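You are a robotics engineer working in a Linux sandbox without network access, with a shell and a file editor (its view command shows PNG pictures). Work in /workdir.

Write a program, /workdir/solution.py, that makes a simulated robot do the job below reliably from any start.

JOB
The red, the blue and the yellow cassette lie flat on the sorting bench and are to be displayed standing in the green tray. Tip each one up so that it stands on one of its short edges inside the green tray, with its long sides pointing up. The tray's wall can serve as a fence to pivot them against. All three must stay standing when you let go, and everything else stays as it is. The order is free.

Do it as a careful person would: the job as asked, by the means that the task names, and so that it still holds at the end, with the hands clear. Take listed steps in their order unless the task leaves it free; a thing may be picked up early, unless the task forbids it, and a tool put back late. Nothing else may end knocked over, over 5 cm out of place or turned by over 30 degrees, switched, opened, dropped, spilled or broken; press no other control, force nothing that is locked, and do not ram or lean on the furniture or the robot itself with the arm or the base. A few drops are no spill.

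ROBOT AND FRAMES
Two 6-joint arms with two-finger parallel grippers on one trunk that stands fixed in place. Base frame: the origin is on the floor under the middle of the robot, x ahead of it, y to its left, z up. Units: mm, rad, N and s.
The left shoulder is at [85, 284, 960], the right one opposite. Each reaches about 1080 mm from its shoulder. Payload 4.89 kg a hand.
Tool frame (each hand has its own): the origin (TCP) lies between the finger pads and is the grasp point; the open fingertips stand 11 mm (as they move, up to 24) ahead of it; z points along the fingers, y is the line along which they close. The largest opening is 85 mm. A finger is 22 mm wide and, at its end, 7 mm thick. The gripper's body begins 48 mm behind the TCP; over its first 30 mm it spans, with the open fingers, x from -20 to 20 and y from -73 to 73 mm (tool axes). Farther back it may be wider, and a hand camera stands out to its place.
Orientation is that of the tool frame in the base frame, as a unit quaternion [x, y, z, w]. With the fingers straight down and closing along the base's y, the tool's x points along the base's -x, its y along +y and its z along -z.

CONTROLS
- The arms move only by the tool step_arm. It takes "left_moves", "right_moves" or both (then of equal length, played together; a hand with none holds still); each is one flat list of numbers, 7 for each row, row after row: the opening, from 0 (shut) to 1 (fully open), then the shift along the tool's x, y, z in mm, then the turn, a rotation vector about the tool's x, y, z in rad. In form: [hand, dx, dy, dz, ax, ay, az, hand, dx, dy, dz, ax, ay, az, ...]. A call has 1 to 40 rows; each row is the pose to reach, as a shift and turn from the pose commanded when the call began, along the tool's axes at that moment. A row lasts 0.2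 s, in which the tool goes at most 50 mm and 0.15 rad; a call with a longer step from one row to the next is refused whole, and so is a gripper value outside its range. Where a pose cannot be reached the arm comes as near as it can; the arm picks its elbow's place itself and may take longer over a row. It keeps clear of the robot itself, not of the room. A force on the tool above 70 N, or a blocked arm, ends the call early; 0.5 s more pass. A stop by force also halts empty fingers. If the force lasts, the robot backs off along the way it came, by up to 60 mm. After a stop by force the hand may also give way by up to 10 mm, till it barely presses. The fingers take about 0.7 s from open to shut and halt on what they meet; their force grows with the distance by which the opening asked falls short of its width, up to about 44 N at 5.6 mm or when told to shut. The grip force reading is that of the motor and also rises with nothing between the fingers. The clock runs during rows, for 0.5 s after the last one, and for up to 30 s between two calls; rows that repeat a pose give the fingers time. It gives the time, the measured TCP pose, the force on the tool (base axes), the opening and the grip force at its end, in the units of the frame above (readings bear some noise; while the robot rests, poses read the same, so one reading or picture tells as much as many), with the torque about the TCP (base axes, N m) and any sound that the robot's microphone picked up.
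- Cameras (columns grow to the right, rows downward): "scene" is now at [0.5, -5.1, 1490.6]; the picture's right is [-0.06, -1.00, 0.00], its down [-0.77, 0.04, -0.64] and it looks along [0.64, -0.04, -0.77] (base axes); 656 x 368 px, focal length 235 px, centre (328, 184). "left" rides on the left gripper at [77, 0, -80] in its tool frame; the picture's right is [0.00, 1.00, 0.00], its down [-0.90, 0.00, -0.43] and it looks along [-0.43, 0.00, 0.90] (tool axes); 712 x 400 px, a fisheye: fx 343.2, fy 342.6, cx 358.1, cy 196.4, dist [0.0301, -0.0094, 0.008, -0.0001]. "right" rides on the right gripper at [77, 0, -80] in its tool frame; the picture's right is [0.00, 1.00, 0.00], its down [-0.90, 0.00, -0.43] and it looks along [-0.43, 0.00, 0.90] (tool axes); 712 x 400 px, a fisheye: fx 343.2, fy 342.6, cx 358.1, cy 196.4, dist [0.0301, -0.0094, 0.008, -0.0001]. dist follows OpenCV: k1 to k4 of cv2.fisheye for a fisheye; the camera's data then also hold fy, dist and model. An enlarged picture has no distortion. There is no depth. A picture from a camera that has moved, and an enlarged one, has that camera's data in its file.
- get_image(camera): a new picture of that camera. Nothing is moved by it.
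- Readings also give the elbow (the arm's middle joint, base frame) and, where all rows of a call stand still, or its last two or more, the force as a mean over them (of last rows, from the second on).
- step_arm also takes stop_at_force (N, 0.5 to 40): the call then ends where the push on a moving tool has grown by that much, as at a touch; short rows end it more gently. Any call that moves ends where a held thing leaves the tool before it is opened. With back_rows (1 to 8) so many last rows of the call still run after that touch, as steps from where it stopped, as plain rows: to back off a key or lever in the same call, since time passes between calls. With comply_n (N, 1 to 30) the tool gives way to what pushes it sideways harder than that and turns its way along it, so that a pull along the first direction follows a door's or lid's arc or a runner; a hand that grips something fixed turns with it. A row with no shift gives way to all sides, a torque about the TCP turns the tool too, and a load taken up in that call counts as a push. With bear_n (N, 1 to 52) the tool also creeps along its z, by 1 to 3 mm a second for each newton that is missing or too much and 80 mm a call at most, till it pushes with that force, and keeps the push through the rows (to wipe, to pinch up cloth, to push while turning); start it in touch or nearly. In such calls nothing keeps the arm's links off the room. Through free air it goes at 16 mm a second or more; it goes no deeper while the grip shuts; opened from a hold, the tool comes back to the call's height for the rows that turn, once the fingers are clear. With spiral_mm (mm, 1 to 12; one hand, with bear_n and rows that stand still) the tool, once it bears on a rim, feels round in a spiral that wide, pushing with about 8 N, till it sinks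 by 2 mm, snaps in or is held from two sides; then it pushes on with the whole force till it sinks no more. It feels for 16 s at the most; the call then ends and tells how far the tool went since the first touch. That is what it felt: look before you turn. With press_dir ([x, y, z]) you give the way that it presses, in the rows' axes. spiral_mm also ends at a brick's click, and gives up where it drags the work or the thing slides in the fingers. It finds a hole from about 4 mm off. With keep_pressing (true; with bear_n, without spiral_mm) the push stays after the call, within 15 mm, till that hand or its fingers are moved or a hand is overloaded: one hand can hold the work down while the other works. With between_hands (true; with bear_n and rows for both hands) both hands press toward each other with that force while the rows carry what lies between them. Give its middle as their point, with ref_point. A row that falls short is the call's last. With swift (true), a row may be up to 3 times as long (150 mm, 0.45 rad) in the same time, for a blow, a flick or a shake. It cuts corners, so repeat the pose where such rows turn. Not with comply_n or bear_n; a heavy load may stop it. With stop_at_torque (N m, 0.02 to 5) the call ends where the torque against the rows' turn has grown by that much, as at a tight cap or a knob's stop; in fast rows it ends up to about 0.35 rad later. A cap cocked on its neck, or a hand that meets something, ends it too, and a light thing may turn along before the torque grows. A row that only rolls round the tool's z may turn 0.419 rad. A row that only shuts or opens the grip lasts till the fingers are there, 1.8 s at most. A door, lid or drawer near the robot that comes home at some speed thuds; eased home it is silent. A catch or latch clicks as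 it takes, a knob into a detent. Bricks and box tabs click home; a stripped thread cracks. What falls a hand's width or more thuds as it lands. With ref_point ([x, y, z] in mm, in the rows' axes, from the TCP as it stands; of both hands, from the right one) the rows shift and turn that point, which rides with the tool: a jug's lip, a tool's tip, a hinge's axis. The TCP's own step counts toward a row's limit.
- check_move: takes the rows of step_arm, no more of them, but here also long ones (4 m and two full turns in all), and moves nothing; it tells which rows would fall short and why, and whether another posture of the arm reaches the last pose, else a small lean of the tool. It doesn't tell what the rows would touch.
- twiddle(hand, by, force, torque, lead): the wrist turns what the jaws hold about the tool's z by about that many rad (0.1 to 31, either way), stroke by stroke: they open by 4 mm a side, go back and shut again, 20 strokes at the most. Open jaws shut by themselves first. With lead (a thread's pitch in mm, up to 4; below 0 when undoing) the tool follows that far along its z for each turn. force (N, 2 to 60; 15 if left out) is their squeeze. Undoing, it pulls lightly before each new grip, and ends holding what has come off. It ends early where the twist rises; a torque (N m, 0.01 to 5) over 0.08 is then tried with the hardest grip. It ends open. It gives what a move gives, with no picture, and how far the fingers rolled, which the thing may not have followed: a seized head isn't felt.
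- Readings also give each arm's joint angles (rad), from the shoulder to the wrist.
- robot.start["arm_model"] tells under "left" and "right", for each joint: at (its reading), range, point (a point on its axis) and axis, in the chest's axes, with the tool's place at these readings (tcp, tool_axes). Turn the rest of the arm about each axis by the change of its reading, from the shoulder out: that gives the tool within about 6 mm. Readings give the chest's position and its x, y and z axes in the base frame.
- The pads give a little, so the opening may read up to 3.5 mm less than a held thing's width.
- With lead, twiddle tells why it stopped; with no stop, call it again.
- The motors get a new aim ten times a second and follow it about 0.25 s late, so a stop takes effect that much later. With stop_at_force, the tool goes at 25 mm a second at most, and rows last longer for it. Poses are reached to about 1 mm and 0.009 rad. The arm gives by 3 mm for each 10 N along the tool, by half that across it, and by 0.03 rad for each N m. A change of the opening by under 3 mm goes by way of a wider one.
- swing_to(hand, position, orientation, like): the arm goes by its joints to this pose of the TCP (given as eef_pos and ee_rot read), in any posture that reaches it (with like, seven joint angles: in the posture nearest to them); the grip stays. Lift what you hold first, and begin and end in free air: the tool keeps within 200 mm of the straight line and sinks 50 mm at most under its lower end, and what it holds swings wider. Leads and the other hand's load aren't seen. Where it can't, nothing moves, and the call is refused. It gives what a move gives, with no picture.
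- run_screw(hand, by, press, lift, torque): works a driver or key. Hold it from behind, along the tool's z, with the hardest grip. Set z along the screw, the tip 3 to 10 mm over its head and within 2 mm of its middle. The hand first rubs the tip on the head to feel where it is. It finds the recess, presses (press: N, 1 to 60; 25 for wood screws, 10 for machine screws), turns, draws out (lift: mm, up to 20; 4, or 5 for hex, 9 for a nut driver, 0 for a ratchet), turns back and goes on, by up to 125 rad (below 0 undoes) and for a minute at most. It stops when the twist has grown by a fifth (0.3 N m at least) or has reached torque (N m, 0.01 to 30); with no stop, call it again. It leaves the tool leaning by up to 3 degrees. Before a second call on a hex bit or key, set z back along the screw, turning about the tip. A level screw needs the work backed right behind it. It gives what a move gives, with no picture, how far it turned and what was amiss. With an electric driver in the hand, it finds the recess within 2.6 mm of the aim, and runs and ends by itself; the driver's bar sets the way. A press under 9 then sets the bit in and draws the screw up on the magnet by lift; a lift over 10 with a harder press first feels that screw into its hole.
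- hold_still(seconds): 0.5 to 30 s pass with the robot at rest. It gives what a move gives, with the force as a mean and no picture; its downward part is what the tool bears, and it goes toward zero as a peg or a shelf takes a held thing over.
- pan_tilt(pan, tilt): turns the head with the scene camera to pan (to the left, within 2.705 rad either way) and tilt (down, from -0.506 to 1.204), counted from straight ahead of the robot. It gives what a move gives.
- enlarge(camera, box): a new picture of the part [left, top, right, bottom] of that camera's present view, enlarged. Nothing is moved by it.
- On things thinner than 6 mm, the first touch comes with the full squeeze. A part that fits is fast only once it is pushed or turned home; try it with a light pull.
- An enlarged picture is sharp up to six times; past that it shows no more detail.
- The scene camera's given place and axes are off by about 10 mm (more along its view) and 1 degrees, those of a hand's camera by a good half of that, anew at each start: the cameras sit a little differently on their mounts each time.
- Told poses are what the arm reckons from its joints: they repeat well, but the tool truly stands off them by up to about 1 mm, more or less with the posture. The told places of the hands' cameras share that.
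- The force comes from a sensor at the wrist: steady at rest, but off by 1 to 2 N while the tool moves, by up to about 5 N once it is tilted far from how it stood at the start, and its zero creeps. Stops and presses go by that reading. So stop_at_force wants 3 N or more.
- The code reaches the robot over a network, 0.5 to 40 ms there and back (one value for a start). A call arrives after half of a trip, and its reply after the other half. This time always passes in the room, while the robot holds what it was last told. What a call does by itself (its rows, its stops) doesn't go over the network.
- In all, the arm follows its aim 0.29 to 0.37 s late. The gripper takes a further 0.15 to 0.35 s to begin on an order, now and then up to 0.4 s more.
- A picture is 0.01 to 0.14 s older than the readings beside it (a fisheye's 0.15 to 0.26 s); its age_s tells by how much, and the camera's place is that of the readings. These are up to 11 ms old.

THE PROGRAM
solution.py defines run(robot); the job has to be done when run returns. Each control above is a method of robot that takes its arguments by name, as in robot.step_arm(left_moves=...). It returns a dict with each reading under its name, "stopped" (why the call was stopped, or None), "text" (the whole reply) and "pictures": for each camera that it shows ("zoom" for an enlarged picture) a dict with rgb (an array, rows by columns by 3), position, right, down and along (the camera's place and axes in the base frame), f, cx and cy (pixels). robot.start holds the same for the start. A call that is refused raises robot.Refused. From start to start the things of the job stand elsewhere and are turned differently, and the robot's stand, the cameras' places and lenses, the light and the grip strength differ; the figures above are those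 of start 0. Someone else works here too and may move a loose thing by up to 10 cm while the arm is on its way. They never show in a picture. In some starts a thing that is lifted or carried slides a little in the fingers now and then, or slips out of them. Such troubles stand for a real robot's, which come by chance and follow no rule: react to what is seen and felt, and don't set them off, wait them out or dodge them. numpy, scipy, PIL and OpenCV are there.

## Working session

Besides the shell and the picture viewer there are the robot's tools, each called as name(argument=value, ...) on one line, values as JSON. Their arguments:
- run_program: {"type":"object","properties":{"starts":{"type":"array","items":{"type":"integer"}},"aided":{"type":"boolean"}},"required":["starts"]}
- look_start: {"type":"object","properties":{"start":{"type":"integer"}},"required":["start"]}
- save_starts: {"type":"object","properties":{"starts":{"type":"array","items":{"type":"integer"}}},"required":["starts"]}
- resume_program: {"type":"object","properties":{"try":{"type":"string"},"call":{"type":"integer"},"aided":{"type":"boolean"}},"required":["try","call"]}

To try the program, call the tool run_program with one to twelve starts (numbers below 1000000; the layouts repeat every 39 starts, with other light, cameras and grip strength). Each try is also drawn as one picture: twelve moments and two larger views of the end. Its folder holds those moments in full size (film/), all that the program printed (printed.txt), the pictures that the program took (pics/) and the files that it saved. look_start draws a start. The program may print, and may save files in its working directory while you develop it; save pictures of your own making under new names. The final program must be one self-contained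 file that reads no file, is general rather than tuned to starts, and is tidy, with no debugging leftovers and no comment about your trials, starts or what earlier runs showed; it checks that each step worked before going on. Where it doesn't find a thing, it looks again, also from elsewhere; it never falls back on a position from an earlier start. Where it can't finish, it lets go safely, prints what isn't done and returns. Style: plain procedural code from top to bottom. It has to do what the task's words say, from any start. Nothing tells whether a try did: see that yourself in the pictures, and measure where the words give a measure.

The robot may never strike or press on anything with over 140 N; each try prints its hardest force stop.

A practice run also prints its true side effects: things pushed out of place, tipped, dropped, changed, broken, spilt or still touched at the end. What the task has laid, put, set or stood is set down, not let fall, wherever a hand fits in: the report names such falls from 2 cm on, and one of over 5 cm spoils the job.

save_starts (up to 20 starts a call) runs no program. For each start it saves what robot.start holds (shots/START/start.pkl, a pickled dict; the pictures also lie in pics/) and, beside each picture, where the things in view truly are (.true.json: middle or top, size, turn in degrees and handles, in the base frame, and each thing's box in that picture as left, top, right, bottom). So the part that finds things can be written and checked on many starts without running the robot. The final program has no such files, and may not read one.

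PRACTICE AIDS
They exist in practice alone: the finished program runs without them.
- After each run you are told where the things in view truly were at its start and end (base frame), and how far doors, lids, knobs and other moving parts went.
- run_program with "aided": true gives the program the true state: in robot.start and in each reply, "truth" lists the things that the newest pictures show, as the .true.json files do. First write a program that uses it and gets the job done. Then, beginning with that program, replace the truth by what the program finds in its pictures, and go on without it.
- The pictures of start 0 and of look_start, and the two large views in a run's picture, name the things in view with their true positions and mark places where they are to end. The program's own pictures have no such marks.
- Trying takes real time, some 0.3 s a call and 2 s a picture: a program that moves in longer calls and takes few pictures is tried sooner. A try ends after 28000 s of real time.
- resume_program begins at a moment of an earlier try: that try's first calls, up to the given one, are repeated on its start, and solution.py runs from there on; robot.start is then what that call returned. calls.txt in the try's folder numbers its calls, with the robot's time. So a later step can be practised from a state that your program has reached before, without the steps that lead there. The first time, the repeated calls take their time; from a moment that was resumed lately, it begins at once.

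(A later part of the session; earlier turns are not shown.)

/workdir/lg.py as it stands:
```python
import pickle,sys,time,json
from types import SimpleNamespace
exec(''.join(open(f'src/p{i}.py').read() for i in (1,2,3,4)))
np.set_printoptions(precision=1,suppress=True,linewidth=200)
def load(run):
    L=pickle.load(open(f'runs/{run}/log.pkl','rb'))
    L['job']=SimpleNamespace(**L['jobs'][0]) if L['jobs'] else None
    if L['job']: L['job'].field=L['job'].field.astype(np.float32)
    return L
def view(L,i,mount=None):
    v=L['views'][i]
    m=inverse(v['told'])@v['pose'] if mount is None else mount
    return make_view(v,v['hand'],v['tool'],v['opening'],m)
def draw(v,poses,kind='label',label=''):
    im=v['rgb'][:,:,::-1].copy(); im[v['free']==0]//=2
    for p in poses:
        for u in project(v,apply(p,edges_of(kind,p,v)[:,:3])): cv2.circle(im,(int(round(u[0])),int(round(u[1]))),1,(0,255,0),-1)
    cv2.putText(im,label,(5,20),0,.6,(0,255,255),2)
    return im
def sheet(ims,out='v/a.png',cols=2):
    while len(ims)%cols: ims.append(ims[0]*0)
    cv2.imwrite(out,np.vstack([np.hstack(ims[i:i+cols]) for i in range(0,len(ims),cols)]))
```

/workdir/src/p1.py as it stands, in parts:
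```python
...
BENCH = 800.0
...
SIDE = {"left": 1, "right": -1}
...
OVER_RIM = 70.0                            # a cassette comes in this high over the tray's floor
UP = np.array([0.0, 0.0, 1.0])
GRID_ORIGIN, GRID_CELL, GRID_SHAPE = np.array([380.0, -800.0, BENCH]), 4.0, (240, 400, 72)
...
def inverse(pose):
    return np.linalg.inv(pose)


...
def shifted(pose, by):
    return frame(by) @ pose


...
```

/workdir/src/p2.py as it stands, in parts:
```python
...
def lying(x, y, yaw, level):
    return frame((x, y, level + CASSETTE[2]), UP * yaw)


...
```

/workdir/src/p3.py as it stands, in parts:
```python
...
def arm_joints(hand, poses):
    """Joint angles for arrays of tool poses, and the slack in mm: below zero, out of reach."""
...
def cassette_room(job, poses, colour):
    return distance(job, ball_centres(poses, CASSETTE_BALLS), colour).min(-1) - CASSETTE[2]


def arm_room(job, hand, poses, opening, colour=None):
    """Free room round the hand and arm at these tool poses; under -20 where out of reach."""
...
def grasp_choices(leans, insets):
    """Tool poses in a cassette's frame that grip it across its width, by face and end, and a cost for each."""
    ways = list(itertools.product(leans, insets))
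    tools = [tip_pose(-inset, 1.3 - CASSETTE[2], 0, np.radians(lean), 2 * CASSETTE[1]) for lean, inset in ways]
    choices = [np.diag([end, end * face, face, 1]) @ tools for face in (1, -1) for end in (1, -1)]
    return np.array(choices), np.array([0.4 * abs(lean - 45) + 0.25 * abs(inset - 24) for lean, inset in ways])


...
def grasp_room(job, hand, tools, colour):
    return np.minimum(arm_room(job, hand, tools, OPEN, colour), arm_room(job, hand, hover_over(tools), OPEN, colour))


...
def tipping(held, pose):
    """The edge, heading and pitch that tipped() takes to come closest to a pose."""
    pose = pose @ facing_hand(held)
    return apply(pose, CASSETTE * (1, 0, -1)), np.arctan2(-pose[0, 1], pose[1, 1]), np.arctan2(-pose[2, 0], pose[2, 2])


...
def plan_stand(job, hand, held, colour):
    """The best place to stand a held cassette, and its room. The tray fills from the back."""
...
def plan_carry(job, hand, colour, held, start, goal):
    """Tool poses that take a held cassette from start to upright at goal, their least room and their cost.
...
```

run_program(starts=[1,6,9,12,17,19,22,25,26,30,31,32], aided=true)

```text
start 1: the program ran to its end; ended at 229 s after 183 calls; force stops 0; side effects: none; picture: runs/019_start1/film.png
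truly, at the start (base frame, mm): cassette middle [654.0, 268.0, 806.0], turned 166.0 degrees; sell tray top [750.0, -41.0, 804.0], turned -131.0 degrees; cassette middle [786.0, -365.0, 806.0], turned 170.0 degrees; cassette middle [974.0, -11.0, 806.0], turned 15.0 degrees; tray middle [750.0, -41.0, 825.0], turned -131.0 degrees; battery middle [900.0, -390.0, 825.0], turned -33.0 degrees; battery tester contact slider middle [937.0, -275.0, 837.0], slid to 0.0 (shut 0.0, open 13.0); battery middle [900.0, -426.0, 825.0], turned -56.0 degrees; battery middle [900.0, -462.0, 825.0], turned -47.0 degrees; battery middle [940.0, -390.0, 825.0], turned -71.0 degrees; battery middle [940.0, -426.0, 825.0], turned -59.0 degrees; battery tester middle [960.0, -240.0, 825.0], turned -90.0 degrees
truly, at the end (base frame, mm): cassette middle [732.0, 21.0, 854.0], turned -59.0 degrees; sell tray top [750.0, -41.0, 804.0], turned -131.0 degrees; cassette middle [711.0, -56.0, 854.0], turned -93.0 degrees; cassette middle [812.0, -49.0, 854.0], turned -94.0 degrees
truly, parts that move: battery tester contact slider slides from 0 (shut) to 13 (open) mm: 0 at the start, 0 to 0 on the way, 0 at the end; hinged disc case lid turns from 0 (shut) to 120 (open) degrees: -0 at the start, -0 to -0 on the way, -0 at the end; disc cleaner crank turns from 0 (shut) to 360 (open) degrees: 0 at the start, 0 to 0 on the way, 0 at the end; disc cleaner lid turns from 0 (shut) to 100 (open) degrees: -0 at the start, -0 to -0 on the way, -0 at the end; cassette rewinder lid turns from 0 (shut) to 100 (open) degrees: -0 at the start, -0 to -0 on the way, -0 at the end; cassette rewinder crank turns from 0 (shut) to 360 (open) degrees: 0 at the start, 0 to 0 on the way, 0 at the end; mantel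 clock winding key turns from 0 (shut) to 360 (open) degrees: 0 at the start, 0 to 0 on the way, 0 at the end; music box lid turns from 0 (shut) to 100 (open) degrees: -0 at the start, -0 to -0 on the way, -0 at the end
survey3 slide-y pick-y set pick-b noheld set pick-r set

start 6: the program ran to its end; ended at 343 s after 307 calls; force stops 0; side effects: none; picture: runs/019_start6/film.png
truly, at the start (base frame, mm): cassette middle [724.0, 457.0, 806.0], turned -152.0 degrees; sell tray top [694.0, -38.0, 804.0], turned 2.0 degrees; cassette middle [749.0, -438.0, 806.0], turned 3.0 degrees; cassette middle [994.0, -39.0, 806.0], turned 84.0 degrees; hinged disc case lid middle [934.0, 380.0, 809.0], turned to -0.0 degrees (shut 0.0, open 120.0); hinged disc case middle [935.0, 380.0, 804.0], turned -90.0 degrees; disc cleaner crank middle [1003.0, 490.0, 855.0], turned to 0.0 degrees (shut 0.0, open 360.0); cassette rewinder lid middle [977.0, 120.0, 879.0], turned to -0.0 degrees (shut 0.0, open 100.0); tray middle [694.0, -38.0, 825.0], turned 2.0 degrees; disc cleaner lid middle [979.0, 600.0, 866.0], turned to -0.0 degrees (shut 0.0, open 100.0); cassette rewinder middle [980.0, 120.0, 837.0], turned -90.0 degrees; disc cleaner middle [992.0, 600.0, 830.0], turned -90.0 degrees
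truly, at the end (base frame, mm): cassette middle [634.0, -3.0, 854.0], turned -167.0 degrees; sell tray top [694.0, -38.0, 804.0], turned 2.0 degrees; cassette middle [695.0, -73.0, 854.0], turned -25.0 degrees; cassette middle [746.0, 0.0, 854.0], turned -25.0 degrees
truly, parts that move: hinged disc case lid turns from 0 (shut) to 120 (open) degrees: -0 at the start, -0 to -0 on the way, -0 at the end; disc cleaner crank turns from 0 (shut) to 360 (open) degrees: 0 at the start, 0 to 0 on the way, 0 at the end; cassette rewinder lid turns from 0 (shut) to 100 (open) degrees: -0 at the start, -0 to -0 on the way, -0 at the end; disc cleaner lid turns from 0 (shut) to 100 (open) degrees: -0 at the start, -0 to -0 on the way, -0 at the end; cassette rewinder crank turns from 0 (shut) to 360 (open) degrees: 0 at the start, 0 to 0 on the way, 0 at the end; mantel clock winding key turns from 0 (shut) to 360 (open) degrees: 0 at the start, 0 to 0 on the way, 0 at the end; music box lid turns from 0 (shut) to 100 (open) degrees: -0 at the start, -0 to -0 on the way, -0 at the end; music box crank turns from 0 (shut) to 360 (open) degrees: 0 at the start, 0 to 0 on the way, 0 at the end
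survey3 slide-y pick-y set pick-b set pick-r DROP survey3 slide-r pick-r set

start 9: the program did not end by itself; ended at 59 s after 84 calls; force stops 0; side effects: none; picture: runs/019_start9/film.png
truly, at the start (base frame, mm): cassette middle [810.0, 399.0, 806.0], turned 160.0 degrees; sell tray top [833.0, -30.0, 804.0], turned -92.0 degrees; cassette middle [815.0, -315.0, 806.0], turned -132.0 degrees; cassette middle [1032.0, -155.0, 806.0], turned -116.0 degrees; tray middle [833.0, -30.0, 825.0], turned -92.0 degrees; battery tester contact slider middle [987.0, -325.0, 837.0], slid to 0.0 (shut 0.0, open 13.0); battery middle [950.0, -440.0, 825.0], turned -33.0 degrees
truly, at the end (base frame, mm): cassette middle [810.0, 399.0, 806.0], turned 160.0 degrees; sell tray top [833.0, -30.0, 804.0], turned -92.0 degrees; cassette middle [815.0, -315.0, 806.0], turned -132.0 degrees; cassette middle [1032.0, -155.0, 806.0], turned -116.0 degrees; battery middle [950.0, -512.0, 825.0], turned -47.0 degrees; sponge middle [1000.0, -590.0, 816.0]; battery middle [990.0, -512.0, 825.0], turned -23.0 degrees; battery middle [950.0, -476.0, 825.0], turned -56.0 degrees; battery middle [990.0, -476.0, 825.0], turned -59.0 degrees; battery middle [950.0, -440.0, 825.0], turned -33.0 degrees; battery middle [990.0, -440.0, 825.0], turned -71.0 degrees; candlestick middle [1150.0, -490.0, 877.0], turned -90.0 degrees; battery tester contact slider middle [987.0, -325.0, 837.0], slid to 0.0 (shut 0.0, open 13.0); battery tester middle [1010.0, -290.0, 825.0], turned -90.0 degrees; china owl middle [1180.0, -360.0, 854.0], turned -90.0 degrees
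truly, parts that move: battery tester contact slider slides from 0 (shut) to 13 (open) mm: 0 at the start, 0 to 0 on the way, 0 at the end; disc cleaner lid turns from 0 (shut) to 100 (open) degrees: -0 at the start, -0 to -0 on the way, -0 at the end; hinged disc case lid turns from 0 (shut) to 120 (open) degrees: -0 at the start, -0 to -0 on the way, -0 at the end; disc cleaner crank turns from 0 (shut) to 360 (open) degrees: 0 at the start, 0 to 0 on the way, 0 at the end; cassette rewinder lid turns from 0 (shut) to 100 (open) degrees: -0 at the start, -0 to -0 on the way, -0 at the end; cassette rewinder crank turns from 0 (shut) to 360 (open) degrees: 0 at the start, 0 to 0 on the way, 0 at the end; mantel clock winding key turns from 0 (shut) to 360 (open) degrees: 0 at the start, 0 to 0 on the way, 0 at the end; music box lid turns from 0 (shut) to 100 (open) degrees: -0 at the start, -0 to -0 on the way, -0 at the end

start 12: the program did not end by itself; ended at 59 s after 84 calls; force stops 0; side effects: none; picture: runs/019_start12/film.png
truly, at the start (base frame, mm): cassette middle [640.0, 355.0, 806.0], turned -173.0 degrees; sell tray top [725.0, 124.0, 804.0], turned 177.0 degrees; cassette middle [660.0, -146.0, 806.0], turned 102.0 degrees; cassette middle [825.0, -150.0, 806.0], turned 143.0 degrees; tray middle [725.0, 124.0, 825.0], turned 177.0 degrees; battery middle [900.0, -340.0, 825.0], turned -33.0 degrees; battery middle [900.0, -376.0, 825.0], turned -56.0 degrees; battery tester contact slider middle [937.0, -225.0, 837.0], slid to 0.0 (shut 0.0, open 13.0); battery middle [900.0, -412.0, 825.0], turned -47.0 degrees
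truly, at the end (base frame, mm): cassette middle [640.0, 355.0, 806.0], turned -173.0 degrees; sell tray top [725.0, 124.0, 804.0], turned 177.0 degrees; cassette middle [660.0, -146.0, 806.0], turned 102.0 degrees; cassette middle [825.0, -150.0, 806.0], turned 143.0 degrees; sponge middle [950.0, -490.0, 816.0]; battery middle [900.0, -412.0, 825.0], turned -47.0 degrees; battery middle [940.0, -412.0, 825.0], turned -23.0 degrees; battery middle [900.0, -376.0, 825.0], turned -56.0 degrees; battery middle [940.0, -376.0, 825.0], turned -59.0 degrees; candlestick middle [1100.0, -390.0, 877.0], turned -90.0 degrees; battery middle [900.0, -340.0, 825.0], turned -33.0 degrees; battery middle [940.0, -340.0, 825.0], turned -71.0 degrees; battery tester contact slider middle [937.0, -225.0, 837.0], slid to 0.0 (shut 0.0, open 13.0)
truly, parts that move: battery tester contact slider slides from 0 (shut) to 13 (open) mm: 0 at the start, 0 to 0 on the way, 0 at the end; hinged disc case lid turns from 0 (shut) to 120 (open) degrees: -0 at the start, -0 to -0 on the way, -0 at the end; disc cleaner crank turns from 0 (shut) to 360 (open) degrees: 0 at the start, 0 to 0 on the way, 0 at the end; disc cleaner lid turns from 0 (shut) to 100 (open) degrees: -0 at the start, -0 to -0 on the way, -0 at the end; cassette rewinder lid turns from 0 (shut) to 100 (open) degrees: -0 at the start, -0 to -0 on the way, -0 at the end; cassette rewinder crank turns from 0 (shut) to 360 (open) degrees: 0 at the start, 0 to 0 on the way, 0 at the end; mantel clock winding key turns from 0 (shut) to 360 (open) degrees: 0 at the start, 0 to 0 on the way, 0 at the end; music box crank turns from 0 (shut) to 360 (open) degrees: 0 at the start, 0 to 0 on the way, 0 at the end

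start 17: the program did not end by itself; ended at 59 s after 84 calls; force stops 0; side effects: none; picture: runs/019_start17/film.png
truly, at the start (base frame, mm): cassette middle [780.0, 323.0, 806.0], turned 55.0 degrees; sell tray top [714.0, 84.0, 804.0], turned -25.0 degrees; cassette middle [757.0, -274.0, 806.0], turned -101.0 degrees; cassette middle [1038.0, -153.0, 806.0], turned 77.0 degrees; battery tester contact slider middle [937.0, -325.0, 837.0], slid to 0.0 (shut 0.0, open 13.0); tray middle [714.0, 84.0, 825.0], turned -25.0 degrees; battery middle [900.0, -440.0, 825.0], turned -33.0 degrees; battery tester middle [960.0, -290.0, 825.0], turned -90.0 degrees; battery middle [900.0, -476.0, 825.0], turned -56.0 degrees; battery middle [940.0, -440.0, 825.0], turned -71.0 degrees; battery middle [900.0, -512.0, 825.0], turned -47.0 degrees; battery middle [940.0, -476.0, 825.0], turned -59.0 degrees; battery middle [940.0, -512.0, 825.0], turned -23.0 degrees
truly, at the end (base frame, mm): cassette middle [780.0, 323.0, 806.0], turned 55.0 degrees; sell tray top [714.0, 84.0, 804.0], turned -25.0 degrees; cassette middle [757.0, -274.0, 806.0], turned -101.0 degrees; cassette middle [1038.0, -153.0, 806.0], turned 77.0 degrees; sponge middle [950.0, -590.0, 816.0]; battery middle [900.0, -512.0, 825.0], turned -47.0 degrees; battery middle [940.0, -512.0, 825.0], turned -23.0 degrees; battery middle [900.0, -476.0, 825.0], turned -56.0 degrees; battery middle [940.0, -476.0, 825.0], turned -59.0 degrees; battery middle [900.0, -440.0, 825.0], turned -33.0 degrees; battery middle [940.0, -440.0, 825.0], turned -71.0 degrees; candlestick middle [1100.0, -490.0, 877.0], turned -90.0 degrees; battery tester contact slider middle [937.0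, -325.0, 837.0], slid to 0.0 (shut 0.0, open 13.0); china owl middle [1130.0, -360.0, 854.0], turned -90.0 degrees; battery tester middle [960.0, -290.0, 825.0], turned -90.0 degrees; book middle [1272.0, -499.0, 866.0], turned 3.0 degrees
truly, parts that move: battery tester contact slider slides from 0 (shut) to 13 (open) mm: 0 at the start, 0 to 0 on the way, 0 at the end; disc cleaner lid turns from 0 (shut) to 100 (open) degrees: -0 at the start, -0 to -0 on the way, -0 at the end; disc cleaner crank turns from 0 (shut) to 360 (open) degrees: 0 at the start, 0 to 0 on the way, 0 at the end; hinged disc case lid turns from 0 (shut) to 120 (open) degrees: -0 at the start, -0 to -0 on the way, -0 at the end; cassette rewinder lid turns from 0 (shut) to 100 (open) degrees: -0 at the start, -0 to -0 on the way, -0 at the end; cassette rewinder crank turns from 0 (shut) to 360 (open) degrees: 0 at the start, 0 to 0 on the way, 0 at the end; music box lid turns from 0 (shut) to 100 (open) degrees: -0 at the start, -0 to -0 on the way, -0 at the end; music box crank turns from 0 (shut) to 360 (open) degrees: 0 at the start, 0 to 0 on the way, 0 at the end

start 19: the program ran to its end; ended at 243 s after 205 calls; force stops 0; side effects: none; picture: runs/019_start19/film.png
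truly, at the start (base frame, mm): cassette middle [816.0, 286.0, 806.0], turned 105.0 degrees; sell tray top [737.0, 58.0, 804.0], turned 97.0 degrees; cassette middle [737.0, -342.0, 806.0], turned 96.0 degrees; cassette middle [1018.0, -5.0, 806.0], turned -163.0 degrees; tray middle [737.0, 58.0, 825.0], turned 97.0 degrees
truly, at the end (base frame, mm): cassette middle [741.0, 23.0, 854.0], turned 160.0 degrees; sell tray top [737.0, 58.0, 804.0], turned 97.0 degrees; cassette middle [678.0, 89.0, 854.0], turned -160.0 degrees; cassette middle [786.0, 102.0, 854.0], turned 160.0 degrees
truly, parts that move: hinged disc case lid turns from 0 (shut) to 120 (open) degrees: -0 at the start, -0 to -0 on the way, -0 at the end; disc cleaner lid turns from 0 (shut) to 100 (open) degrees: -0 at the start, -0 to -0 on the way, -0 at the end; disc cleaner crank turns from 0 (shut) to 360 (open) degrees: 0 at the start, 0 to 0 on the way, 0 at the end; cassette rewinder lid turns from 0 (shut) to 100 (open) degrees: -0 at the start, -0 to -0 on the way, -0 at the end; cassette rewinder crank turns from 0 (shut) to 360 (open) degrees: 0 at the start, 0 to 0 on the way, 0 at the end; battery tester contact slider slides from 0 (shut) to 13 (open) mm: 0 at the start, 0 to 0 on the way, 0 at the end; mantel clock second hand turns from 0 (shut) to 360 (open) degrees: 0 at the start, 0 to 0 on the way, 0 at the end; mantel clock winding key turns from 0 (shut) to 360 (open) degrees: 0 at the start, 0 to 0 on the way, 0 at the end
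survey3 slide-y slide-y pick-y set pick-r set pick-b set

start 22: the program ran to its end; ended at 255 s after 218 calls; force stops 0; side effects: none; picture: runs/019_start22/film.png
truly, at the start (base frame, mm): cassette middle [803.0, 240.0, 806.0], turned -4.0 degrees; sell tray top [752.0, 11.0, 804.0], turned -94.0 degrees; cassette middle [784.0, -247.0, 806.0], turned 111.0 degrees; cassette middle [1055.0, -107.0, 806.0], turned -20.0 degrees; battery tester contact slider middle [937.0, -275.0, 837.0], slid to 0.0 (shut 0.0, open 13.0); battery middle [900.0, -390.0, 825.0], turned -33.0 degrees; battery middle [900.0, -426.0, 825.0], turned -56.0 degrees; tray middle [752.0, 11.0, 825.0], turned -94.0 degrees; battery middle [940.0, -390.0, 825.0], turned -71.0 degrees; battery tester middle [960.0, -240.0, 825.0], turned -90.0 degrees; battery middle [900.0, -462.0, 825.0], turned -47.0 degrees; battery middle [940.0, -426.0, 825.0], turned -59.0 degrees; battery middle [940.0, -462.0, 825.0], turned -23.0 degrees; sponge middle [950.0, -540.0, 816.0]
truly, at the end (base frame, mm): cassette middle [749.0, -25.0, 854.0], turned -90.0 degrees; sell tray top [752.0, 11.0, 804.0], turned -94.0 degrees; cassette middle [700.0, 51.0, 854.0], turned -8.0 degrees; cassette middle [809.0, 43.0, 854.0], turned -90.0 degrees
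truly, parts that move: battery tester contact slider slides from 0 (shut) to 13 (open) mm: 0 at the start, 0 to 0 on the way, 0 at the end; hinged disc case lid turns from 0 (shut) to 120 (open) degrees: -0 at the start, -0 to -0 on the way, -0 at the end; disc cleaner crank turns from 0 (shut) to 360 (open) degrees: 0 at the start, 0 to 0 on the way, 0 at the end; disc cleaner lid turns from 0 (shut) to 100 (open) degrees: -0 at the start, -0 to -0 on the way, -0 at the end; cassette rewinder lid turns from 0 (shut) to 100 (open) degrees: -0 at the start, -0 to -0 on the way, -0 at the end; cassette rewinder crank turns from 0 (shut) to 360 (open) degrees: 0 at the start, 0 to 0 on the way, 0 at the end; mantel clock second hand turns from 0 (shut) to 360 (open) degrees: 0 at the start, 0 to 0 on the way, 0 at the end; mantel clock winding key turns from 0 (shut) to 360 (open) degrees: 0 at the start, 0 to 0 on the way, 0 at the end
survey3 NOPICK-y NOPICK-y slide-y pick-y set slide-r pick-r set pick-b set

start 25: the program ran to its end; ended at 342 s after 290 calls; force stops 0; side effects: none; picture: runs/019_start25/film.png
truly, at the start (base frame, mm): cassette middle [810.0, 410.0, 806.0], turned -74.0 degrees; sell tray top [783.0, 97.0, 804.0], turned 63.0 degrees; cassette middle [866.0, -285.0, 806.0], turned -179.0 degrees; cassette middle [1041.0, -80.0, 806.0], turned 174.0 degrees; tray middle [783.0, 97.0, 825.0], turned 63.0 degrees; cassette rewinder lid middle [1027.0, 170.0, 879.0], turned to -0.0 degrees (shut 0.0, open 100.0); cassette rewinder middle [1030.0, 170.0, 837.0], turned -90.0 degrees; hinged disc case lid middle [984.0, 430.0, 809.0], turned to -0.0 degrees (shut 0.0, open 120.0); hinged disc case middle [985.0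, 430.0, 804.0], turned -90.0 degrees; cassette rewinder crank middle [1053.0, 65.0, 862.0], turned to 0.0 degrees (shut 0.0, open 360.0)
truly, at the end (base frame, mm): cassette middle [766.0, 67.0, 854.0], turned 83.0 degrees; sell tray top [782.0, 97.0, 804.0], turned 63.0 degrees; cassette middle [849.0, 105.0, 854.0], turned 83.0 degrees; cassette middle [753.0, 154.0, 854.0], turned -8.0 degrees
truly, parts that move: cassette rewinder lid turns from 0 (shut) to 100 (open) degrees: -0 at the start, -0 to -0 on the way, -0 at the end; hinged disc case lid turns from 0 (shut) to 120 (open) degrees: -0 at the start, -0 to -0 on the way, -0 at the end; cassette rewinder crank turns from 0 (shut) to 360 (open) degrees: 0 at the start, 0 to 0 on the way, 0 at the end; disc cleaner lid turns from 0 (shut) to 100 (open) degrees: -0 at the start, -0 to -0 on the way, -0 at the end; disc cleaner crank turns from 0 (shut) to 360 (open) degrees: 0 at the start, 0 to 0 on the way, 0 at the end; battery tester contact slider slides from 0 (shut) to 13 (open) mm: 0 at the start, 0 to 0 on the way, 0 at the end; mantel clock second hand turns from 0 (shut) to 360 (open) degrees: 0 at the start, 0 to 0 on the way, 0 at the end; mantel clock winding key turns from 0 (shut) to 360 (open) degrees: 0 at the start, 0 to 0 on the way, 0 at the end
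survey3 survey3 slide-b slide-b pick-b set pick-r set pick-y noheld set

start 26: the program ran to its end; ended at 218 s after 188 calls; force stops 0; side effects: none; picture: runs/019_start26/film.png
truly, at the start (base frame, mm): cassette middle [779.0, 419.0, 806.0], turned -177.0 degrees; sell tray top [753.0, -36.0, 804.0], turned -19.0 degrees; cassette middle [841.0, -393.0, 806.0], turned -116.0 degrees; cassette middle [1019.0, -179.0, 806.0], turned -7.0 degrees; tray middle [753.0, -36.0, 825.0], turned -19.0 degrees
truly, at the end (base frame, mm): cassette middle [710.0, 18.0, 854.0], turned -52.0 degrees; sell tray top [753.0, -36.0, 804.0], turned -19.0 degrees; cassette middle [740.0, -69.0, 854.0], turned 93.0 degrees; cassette middle [813.0, -19.0, 854.0], turned -87.0 degrees
truly, parts that move: disc cleaner lid turns from 0 (shut) to 100 (open) degrees: -0 at the start, -0 to -0 on the way, -0 at the end; hinged disc case lid turns from 0 (shut) to 120 (open) degrees: -0 at the start, -0 to -0 on the way, -0 at the end; disc cleaner crank turns from 0 (shut) to 360 (open) degrees: 0 at the start, 0 to 0 on the way, 0 at the end; cassette rewinder lid turns from 0 (shut) to 100 (open) degrees: -0 at the start, -0 to -0 on the way, -0 at the end; cassette rewinder crank turns from 0 (shut) to 360 (open) degrees: 0 at the start, 0 to 0 on the way, 0 at the end; battery tester contact slider slides from 0 (shut) to 13 (open) mm: 0 at the start, 0 to 0 on the way, 0 at the end; music box lid turns from 0 (shut) to 100 (open) degrees: -0 at the start, -0 to -0 on the way, -0 at the end; mantel clock second hand turns from 0 (shut) to 360 (open) degrees: 0 at the start, 0 to 0 on the way, 0 at the end
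survey3 slide-y pick-y set pick-b set pick-r noheld set

start 30: the program ran to its end; ended at 297 s after 275 calls; force stops 0; side effects: none; picture: runs/019_start30/film.png
truly, at the start (base frame, mm): cassette middle [676.0, 395.0, 806.0], turned -81.0 degrees; sell tray top [751.0, 112.0, 804.0], turned -148.0 degrees; cassette middle [818.0, -136.0, 806.0], turned 111.0 degrees; cassette middle [1078.0, -165.0, 806.0], turned 69.0 degrees; tray middle [751.0, 112.0, 825.0], turned -148.0 degrees; hinged disc case lid middle [934.0, 380.0, 809.0], turned to -0.0 degrees (shut 0.0, open 120.0); hinged disc case middle [935.0, 380.0, 804.0], turned -90.0 degrees; battery tester contact slider middle [937.0, -325.0, 837.0], slid to 0.0 (shut 0.0, open 13.0); battery middle [900.0, -440.0, 825.0], turned -33.0 degrees; battery tester middle [960.0, -290.0, 825.0], turned -90.0 degrees; cassette rewinder lid middle [977.0, 120.0, 879.0], turned to -0.0 degrees (shut 0.0, open 100.0)
truly, at the end (base frame, mm): cassette middle [771.0, 81.0, 854.0], turned -53.0 degrees; sell tray top [751.0, 112.0, 804.0], turned -148.0 degrees; cassette middle [777.0, 169.0, 854.0], turned -53.0 degrees; cassette middle [686.0, 113.0, 854.0], turned 29.0 degrees
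truly, parts that move: hinged disc case lid turns from 0 (shut) to 120 (open) degrees: -0 at the start, -0 to -0 on the way, -0 at the end; battery tester contact slider slides from 0 (shut) to 13 (open) mm: 0 at the start, 0 to 0 on the way, 0 at the end; cassette rewinder lid turns from 0 (shut) to 100 (open) degrees: -0 at the start, -0 to -0 on the way, -0 at the end; disc cleaner lid turns from 0 (shut) to 100 (open) degrees: -0 at the start, -0 to -0 on the way, -0 at the end; disc cleaner crank turns from 0 (shut) to 360 (open) degrees: 0 at the start, 0 to 0 on the way, 0 at the end; cassette rewinder crank turns from 0 (shut) to 360 (open) degrees: 0 at the start, 0 to 0 on the way, 0 at the end; music box lid turns from 0 (shut) to 100 (open) degrees: -0 at the start, -0 to -0 on the way, -0 at the end; music box crank turns from 0 (shut) to 360 (open) degrees: 0 at the start, 0 to 0 on the way, 0 at the end
survey3 slide-y survey3 pick-b set pick-r set pick-y set

start 31: the program ran to its end; ended at 318 s after 275 calls; force stops 0; side effects: none; picture: runs/019_start31/film.png
truly, at the start (base frame, mm): cassette middle [678.0, 368.0, 806.0], turned 173.0 degrees; sell tray top [720.0, 116.0, 804.0], turned -55.0 degrees; cassette middle [651.0, -303.0, 806.0], turned -147.0 degrees; cassette middle [1087.0, -213.0, 806.0], turned -18.0 degrees; tray middle [720.0, 116.0, 825.0], turned -55.0 degrees; cassette rewinder lid middle [977.0, 170.0, 879.0], turned to -0.0 degrees (shut 0.0, open 100.0); hinged disc case lid middle [934.0, 430.0, 809.0], turned to -0.0 degrees (shut 0.0, open 120.0); hinged disc case middle [935.0, 430.0, 804.0], turned -90.0 degrees; cassette rewinder middle [980.0, 170.0, 837.0], turned -90.0 degrees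; cassette rewinder crank middle [1003.0, 65.0, 862.0], turned to 0.0 degrees (shut 0.0, open 360.0); battery tester contact slider middle [937.0, -275.0, 837.0], slid to 0.0 (shut 0.0, open 13.0); battery middle [900.0, -390.0, 825.0], turned -33.0 degrees; disc cleaner crank middle [1003.0, 540.0, 855.0], turned to 0.0 degrees (shut 0.0, open 360.0); battery middle [900.0, -426.0, 825.0], turned -56.0 degrees; battery tester middle [960.0, -240.0, 825.0], turned -90.0 degrees; hinged disc case lid middle [1074.0, 430.0, 809.0], turned to -0.0 degrees (shut 0.0, open 120.0)
truly, at the end (base frame, mm): cassette middle [743.0, 176.0, 854.0], turned 60.0 degrees; sell tray top [720.0, 116.0, 804.0], turned -55.0 degrees; cassette middle [741.0, 84.0, 854.0], turned -120.0 degrees; cassette middle [655.0, 112.0, 854.0], turned -131.0 degrees
truly, parts that move: cassette rewinder lid turns from 0 (shut) to 100 (open) degrees: -0 at the start, -0 to -0 on the way, -0 at the end; hinged disc case lid turns from 0 (shut) to 120 (open) degrees: -0 at the start, -0 to -0 on the way, -0 at the end; cassette rewinder crank turns from 0 (shut) to 360 (open) degrees: 0 at the start, 0 to 0 on the way, 0 at the end; battery tester contact slider slides from 0 (shut) to 13 (open) mm: 0 at the start, 0 to 0 on the way, 0 at the end; disc cleaner crank turns from 0 (shut) to 360 (open) degrees: 0 at the start, 0 to 0 on the way, 0 at the end; hinged disc case lid turns from 0 (shut) to 120 (open) degrees: -0 at the start, -0 to -0 on the way, -0 at the end; hinged disc case lid turns from 0 (shut) to 120 (open) degrees: -0 at the start, -0 to -0 on the way, -0 at the end; disc cleaner lid turns from 0 (shut) to 100 (open) degrees: -0 at the start, -0 to -0 on the way, -0 at the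 end
survey3 slide-y survey3 pick-r set pick-b set pick-y set

start 32: the program ran to its end; ended at 312 s after 268 calls; force stops 0; side effects: none; picture: runs/019_start32/film.png
truly, at the start (base frame, mm): cassette middle [795.0, 366.0, 806.0], turned 157.0 degrees; sell tray top [791.0, 97.0, 804.0], turned -93.0 degrees; cassette middle [791.0, -319.0, 806.0], turned -52.0 degrees; cassette middle [1007.0, 38.0, 806.0], turned -98.0 degrees; tray middle [791.0, 97.0, 825.0], turned -93.0 degrees; cassette rewinder lid middle [977.0, 220.0, 879.0], turned to -0.0 degrees (shut 0.0, open 100.0); cassette rewinder middle [980.0, 220.0, 837.0], turned -90.0 degrees; cassette rewinder crank middle [1003.0, 115.0, 862.0], turned to 0.0 degrees (shut 0.0, open 360.0); hinged disc case lid middle [934.0, 480.0, 809.0], turned to -0.0 degrees (shut 0.0, open 120.0); hinged disc case middle [935.0, 480.0, 804.0], turned -90.0 degrees; battery middle [900.0, -340.0, 825.0], turned -33.0 degrees; battery tester contact slider middle [937.0, -225.0, 837.0], slid to 0.0 (shut 0.0, open 13.0); battery middle [900.0, -376.0, 825.0], turned -56.0 degrees
truly, at the end (base frame, mm): cassette middle [845.0, 131.0, 854.0], turned 88.0 degrees; sell tray top [791.0, 97.0, 804.0], turned -93.0 degrees; cassette middle [789.0, 61.0, 854.0], turned -92.0 degrees; cassette middle [739.0, 137.0, 854.0], turned -1.0 degrees
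truly, parts that move: cassette rewinder lid turns from 0 (shut) to 100 (open) degrees: -0 at the start, -0 to -0 on the way, -0 at the end; cassette rewinder crank turns from 0 (shut) to 360 (open) degrees: 0 at the start, 0 to 0 on the way, 0 at the end; hinged disc case lid turns from 0 (shut) to 120 (open) degrees: -0 at the start, -0 to -0 on the way, -0 at the end; battery tester contact slider slides from 0 (shut) to 13 (open) mm: 0 at the start, 0 to 0 on the way, 0 at the end; disc cleaner crank turns from 0 (shut) to 360 (open) degrees: 0 at the start, 0 to 0 on the way, 0 at the end; disc cleaner lid turns from 0 (shut) to 100 (open) degrees: -0 at the start, -0 to -0 on the way, -0 at the end; music box crank turns from 0 (shut) to 360 (open) degrees: 0 at the start, 0 to 0 on the way, 0 at the end; music box lid turns from 0 (shut) to 100 (open) degrees: -0 at the start, -0 to -0 on the way, -0 at the end
survey3 slide-y survey3 pick-r set pick-b set pick-y noheld set
```

```bash
cd /workdir; for s in 9 12 17; do ls runs/019_start$s | tr '\n' ' '; cat runs/019_start$s/printed.txt | tail -5; tail -2 runs/019_start$s/calls.txt | cut -c1-200; done; free -m; cat /sys/fs/cgroup/memory.max /sys/fs/cgroup/memory.peak /sys/fs/cgroup/memory.events 2>/dev/null; df -h /workdir | tail -1; dmesg 2>/dev/null | tail -5
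```

```text
calls.txt film film.png pics printed.txt solution.py 83 59.3 s step_arm
84 59.3 s get_image
calls.txt film film.png pics printed.txt solution.py 83 59.0 s step_arm
84 59.0 s get_image
calls.txt film film.png pics printed.txt solution.py 83 58.5 s step_arm
84 58.5 s get_image
               total        used        free      shared  buff/cache   available
Mem:            3984         311        3745          13         104        3673
Swap:              0           0           0
/dev/vda        252G  6.2G   75G   8% /
```

```bash
cd /workdir && cat > ed.py <<'E'
def sub(f, a, b):
    f='src/'+f+'.py'
    s=open(f).read()
    assert s.count(a)==1,(f,a,s.count(a))
    open(f,'w').write(s.replace(a,b))
E
python3 - <<'E'
from ed import sub
sub('p3','''    return (ndimage.distance_transform_edt(~solid) * GRID_CELL).astype(np.float32)
''','''    squares = np.full(GRID_SHAPE, 75.0 ** 2, np.float32)
    for level in np.flatnonzero(solid.any((0, 1))):
        across = ndimage.distance_transform_edt(~solid[..., level]).astype(np.float32)
        np.minimum(squares, across[..., None] ** 2 + np.float32(np.arange(GRID_SHAPE[2]) - level) ** 2, out=squares)
    return GRID_CELL * np.sqrt(squares)
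''')
sub('p2','''points=(eye + rays * depth[..., None])[good])''','''points=(eye + rays * depth[..., None])[good].astype(np.float32))''')
E
python3 t24.py 019_start22; for s in 22 25 30 6; do echo == $s; grep -v '^\[[0-9]*\] look' runs/019_start$s/log.txt | cut -c1-190 | head -14; done
```

```text
import ['99896', '99604'] 0.0
load ['179236', '160908'] 0.1
views ['276228', '267616'] 1.1
lying ['374932', '270832'] 7.7
tray ['274552', '274552'] 8.1
stereo ['620956', '439524'] 17.4
raised ['491268', '398880'] 18.3
height ['398884', '398884'] 18.3
field ['479708', '452820'] 18.7
bench ['502540', '502540'] 18.8
resting ['623584', '453200'] 23.4
grasp ['454416', '454416'] 23.8
slide ['454704', '454704'] 24.4
== 22
[0] survey from view 0
[84] survey {'red': '<803.7,240.0,806.0 yaw-4 xz0.0 zz1.00>', 'blue': '<783.6,-247.6,806.0 yaw112 xz0.0 zz1.00>', 'yellow': '<1054.3,-106.8,806.0 yaw-20 xz0.0 zz1.00>'} <752.1,11.7,825.0 yaw
[84] plan_grasp  yellow -> (right,<1027.1,-96.7,821.8 yaw-20 xz45.0 zz-0.71>,17.2)
[91] find_near   yellow -> <1053.5,-106.6,806.4 yaw-20 xz-0.2 zz1.00>
[91] sight  yellow -> True
[91] approach  right yellow <1027.1,-96.7,821.8 yaw-20 xz45.0 zz-0.71> -> <1026.2,-96.6,821.8 yaw-20 xz45.0 zz-0.71>
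[101] pick  yellow right <1027.1,-96.7,821.8 yaw-20 xz45.0 zz-0.71> -> None
[101] plan_grasp  yellow -> (right,<1026.2,-96.6,821.8 yaw-20 xz45.0 zz-0.71>,17.1)
[104] find_near   yellow -> <1111.3,-174.5,806.4 yaw-19 xz0.2 zz1.00>
[104] sight  yellow -> True
[104] approach  right yellow <1026.2,-96.6,821.8 yaw-20 xz45.0 zz-0.71> -> None
[104] pick  yellow right <1026.2,-96.6,821.8 yaw-20 xz45.0 zz-0.71> -> None
[104] plan_grasp  yellow -> (right,<1075.6,-162.3,821.3 yaw-19 xz50.0 zz-0.64>,-30.2)
[104] plan_slide  yellow -> (right,20,arr(9, 4, 4),<1011.3,-99.5,806.0 yaw-19 xz0.0 zz1.00>)
== 25
[0] survey from view 0
[84] survey {'yellow': '<1043.3,-79.1,806.0 yaw174 xz0.0 zz1.00>', 'blue': '<865.4,-284.3,806.0 yaw-179 xz0.0 zz1.00>', 'red': '<814.0,412.2,806.0 yaw-74 xz0.0 zz1.00>'} <784.2,97.8,825.0 ya
[84] plan_grasp  yellow -> (right,<1014.5,-75.9,821.8 yaw-6 xz45.0 zz-0.71>,-55.2)
[84] plan_slide  yellow -> None
[84] survey from view 26
[170] survey {'yellow': '<1041.4,-79.4,806.0 yaw174 xz0.0 zz1.00>', 'red': '<812.5,410.5,806.0 yaw-75 xz0.0 zz1.00>', 'blue': '<865.4,-283.0,806.0 yaw-179 xz0.0 zz1.00>'} <784.1,97.9,825.0 y
[170] plan_grasp  blue -> (right,<825.5,-283.7,796.7 yaw1 xz-80.0 zz0.17>,-20.3)
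[170] plan_slide  blue -> (right,70,arr(9, 4, 4),<865.4,-283.0,806.0 yaw166 xz0.0 zz1.00>)
[175] find_near   blue -> <865.4,-285.8,805.5 yaw-179 xz-0.9 zz1.00>
[175] sight  blue -> True
[175] approach  right blue <865.4,-282.6,831.7 yaw-89 xz35.0 zz-0.82> -> <865.4,-285.5,831.7 yaw-89 xz35.0 zz-0.82>
[182] find_near   blue -> <860.2,-206.4,807.0 yaw-179 xz-0.0 zz1.00>
[182] sight  blue -> True
[182] slide  blue right 70 arr(9, 4, 4) <865.4,-283.0,806.0 yaw166 xz0.0 zz1.00> -> None
== 30
[0] survey from view 0
[84] survey {'blue': '<816.7,-137.0,806.0 yaw111 xz0.0 zz1.00>', 'yellow': '<1078.4,-166.5,806.0 yaw68 xz0.0 zz1.00>', 'red': '<674.8,396.9,806.0 yaw-81 xz0.0 zz1.00>'} <751.0,111.8,825.0 ya
[84] plan_grasp  yellow -> (right,<1062.7,-206.2,818.9 yaw68 xz65.0 zz-0.42>,-37.7)
[84] plan_slide  yellow -> (right,70,arr(9, 4, 4),<978.4,-91.5,806.0 yaw53 xz0.0 zz1.00>)
[89] find_near   yellow -> <1077.9,-165.0,806.2 yaw68 xz-0.0 zz1.00>
[89] sight  yellow -> True
[89] approach  right yellow <1065.1,-162.1,831.6 yaw178 xz-40.0 zz-0.77> -> <1064.7,-160.5,831.6 yaw178 xz-40.0 zz-0.77>
[93]   stop t=101.0 stopped in row 9 (right hand): the force on the tool changed by as much as was asked; the commanded pose now lies on the row's line, as far along as the tool got [1065.4,
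[102] find_near   yellow -> <977.5,-93.0,805.4 yaw54 xz-0.1 zz1.00>
[102] sight  yellow -> True
[102] slide  yellow right 70 arr(9, 4, 4) <978.4,-91.5,806.0 yaw53 xz0.0 zz1.00> -> None
[102] plan_grasp  yellow -> (right,<960.4,-116.3,821.8 yaw54 xz45.0 zz-0.71>,-45.9)
[102] plan_slide  yellow -> None
[102] survey from view 28
== 6
[0] survey from view 0
[84] survey {'yellow': '<992.7,-37.7,806.0 yaw84 xz0.0 zz1.00>', 'blue': '<746.8,-437.4,806.0 yaw3 xz0.0 zz1.00>', 'red': '<725.6,459.5,806.0 yaw-152 xz0.0 zz1.00>'} <691.4,-37.0,825.0 yaw2 
[84] plan_grasp  yellow -> (right,<989.0,-75.2,821.3 yaw84 xz50.0 zz-0.64>,-26.2)
[84] plan_slide  yellow -> (right,20,arr(9, 4, 4),<942.7,-62.7,806.0 yaw84 xz0.0 zz1.00>)
[87] find_near   yellow -> None
[90] find_near   yellow -> <992.1,-36.6,804.1 yaw84 xz0.1 zz1.00>
[90] sight  yellow -> True
[92] approach  right yellow <988.3,-56.6,838.2 yaw54 xz35.0 zz-0.82> -> <987.7,-55.5,838.2 yaw54 xz35.0 zz-0.82>
[96]   stop t=99.6 stopped in row 10 (right hand): the force on the tool changed by as much as was asked; the commanded pose now lies on the row's line, as far along as the tool got [987.6, 
[103] find_near   yellow -> <942.8,-64.5,807.7 yaw85 xz-0.2 zz1.00>
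[103] sight  yellow -> True
[103] slide  yellow right 20 arr(9, 4, 4) <942.7,-62.7,806.0 yaw84 xz0.0 zz1.00> -> None
[103] plan_grasp  yellow -> (right,<940.1,-93.3,821.8 yaw85 xz45.0 zz-0.71>,19.6)
[106] find_near   yellow -> <943.0,-64.3,804.8 yaw85 xz2.2 zz1.00>
```

```bash
cd /workdir && cat > t25.py <<'E'
from lg import *
for run,p in (('019_start30',lying(977.5,-93,np.radians(54),BENCH)),('019_start25',None)):
  L=load(run)
  for j in (0,1):
    job=SimpleNamespace(**L['jobs'][j]); job.field=job.field.astype(np.float32)
    if p is not None: job.cassettes['yellow']=p
    pose=job.cassettes['yellow']; colour='yellow'
    choices, costs = grasp_choices((25, 30, 35, 40, 45, 50,65,80), (15, 24, 31))
    print(run,j)
    for hand, tools in itertools.product(SIDE, pose @ choices):
        room = grasp_room(job, hand, tools, colour)
        score = np.minimum(room, 20) + 3 * np.minimum(room, 8) - costs
        b=np.argmax(score)
        if room[b]>-5:
            held=inverse(tools[b])@pose
            place,at=plan_stand(job,hand,held,colour)
            W,rm,cost=plan_carry(job,hand,colour,held,pose,shifted(place,OVER_RIM*UP))
            print(' ',hand,'room',room[b].round(),'at',at.round(),'way',rm.round(),'cost',cost.round(),place[:2,3],np.degrees(tipping(held,place)[1]).round())
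            print('    ',' '.join(f"{np.degrees(tipping(held,w@held)[2]):.0f}/{tipping(held,w@held)[0][2]-800:.0f}/{np.degrees(tipping(held,w@held)[1]):.0f}:{arm_room(job,hand,w[None],64,colour)[0]:.0f},{cassette_room(job,w@held,colour):.0f}" for w in W[:9]))
E
python3 t25.py
```

```text
019_start30 0
  right room 29.0 at 22.0 way -50.0 cost 3559.0 [777.6 171. ] -148.0
     -0/2/54:27,25 15/2/54:49,24 30/24/54:70,17 30/49/54:69,16 30/74/54:86,22 30/74/54:72,21 30/74/54:64,19 30/74/54:66,26 30/49/54:39,9
019_start30 1
  right room 27.0 at 22.0 way -48.0 cost 3117.0 [776.7 169.6] -148.0
     -0/2/54:27,25 15/2/54:49,23 30/24/54:68,17 30/49/54:69,16 30/74/54:86,22 30/74/54:72,18 30/74/54:64,16 30/74/54:66,26 30/49/54:39,9
019_start25 0
  right room 30.0 at 23.0 way -59.0 cost 5759.0 [848.6 105.6] 153.0
     0/2/-6:27,62 15/24/-6:62,58 15/24/-6:64,42 15/24/-6:54,45 15/24/-6:31,22 30/24/-6:23,21 30/49/-6:39,23 30/74/-6:65,28 30/74/-6:75,26
019_start25 1
  right room 30.0 at 23.0 way -59.0 cost 5749.0 [848.5 105.7] 153.0
     -0/2/-6:27,51 15/24/-6:68,62 15/24/-6:64,45 15/24/-6:54,46 15/24/-6:31,22 30/24/-6:22,20 30/49/-6:39,23 30/74/-6:65,28 30/74/-6:75,26
```

```bash
cd /workdir && cat >> t25.py <<'E'
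            if j==0:
                print('    ',' '.join(f"{np.degrees(tipping(held,w@held)[2]):.0f}/{tipping(held,w@held)[0][2]-800:.0f}/{np.degrees(tipping(held,w@held)[1]):.0f}:{arm_room(job,hand,w[None],64,colour)[0]:.0f},{cassette_room(job,w@held,colour):.0f}" for w in W[9:]))
                t=place@inverse(held)
                print('   goal',[ (h,arm_joints(hand,shifted(t,h*UP))[1].round(),arm_room(job,hand,shifted(t,h*UP)[None],64,colour).round()) for h in (0,70)], arm_joints(hand,t)[0])
E
python3 t25.py | grep -v '^     -\?0/2'
```

```text
019_start30 0
  right room 29.0 at 22.0 way -50.0 cost 3559.0 [777.6 171. ] -148.0
     30/24/54:18,17 30/2/74:27,16 30/24/94:38,17 45/1/113:-40,13 60/2/133:-50,4 75/2/153:15,1 75/24/153:37,3 75/49/153:62,7 75/74/153:87,26 90/49/173:66,21 90/24/-168:50,30 90/49/-148:64,27 90/74/-148:88,38
   goal [(0, np.float64(96.0), array([26.])), (70, np.float64(96.0), array([88.]))] [ 0.5  0.9  1.3  3.   1.6 -0. ]
019_start30 1
  right room 27.0 at 22.0 way -48.0 cost 3117.0 [776.7 169.6] -148.0
019_start25 0
  right room 30.0 at 23.0 way -59.0 cost 5759.0 [848.6 105.6] 153.0
     30/49/-6:66,23 30/24/-26:34,31 45/2/-46:-59,20 60/2/-66:-59,11 75/2/-86:15,4 75/24/-86:37,4 75/49/-86:62,6 90/74/-86:85,25 90/74/-106:89,23 90/74/-106:85,23 90/49/-106:64,25 90/24/-127:59,55 90/24/-147:42,56 90/24/-167:43,48 90/24/173:44,35 90/49/153:64,37 90/74/153:85,28 90/74/153:87,24 90/74/153:91,45
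   goal [(0, np.float64(10.0), array([23.])), (70, np.float64(10.0), array([91.]))] [0.6 1.2 0.7 2.3 2.2 0.9]
019_start25 1
  right room 30.0 at 23.0 way -59.0 cost 5749.0 [848.5 105.7] 153.0
```

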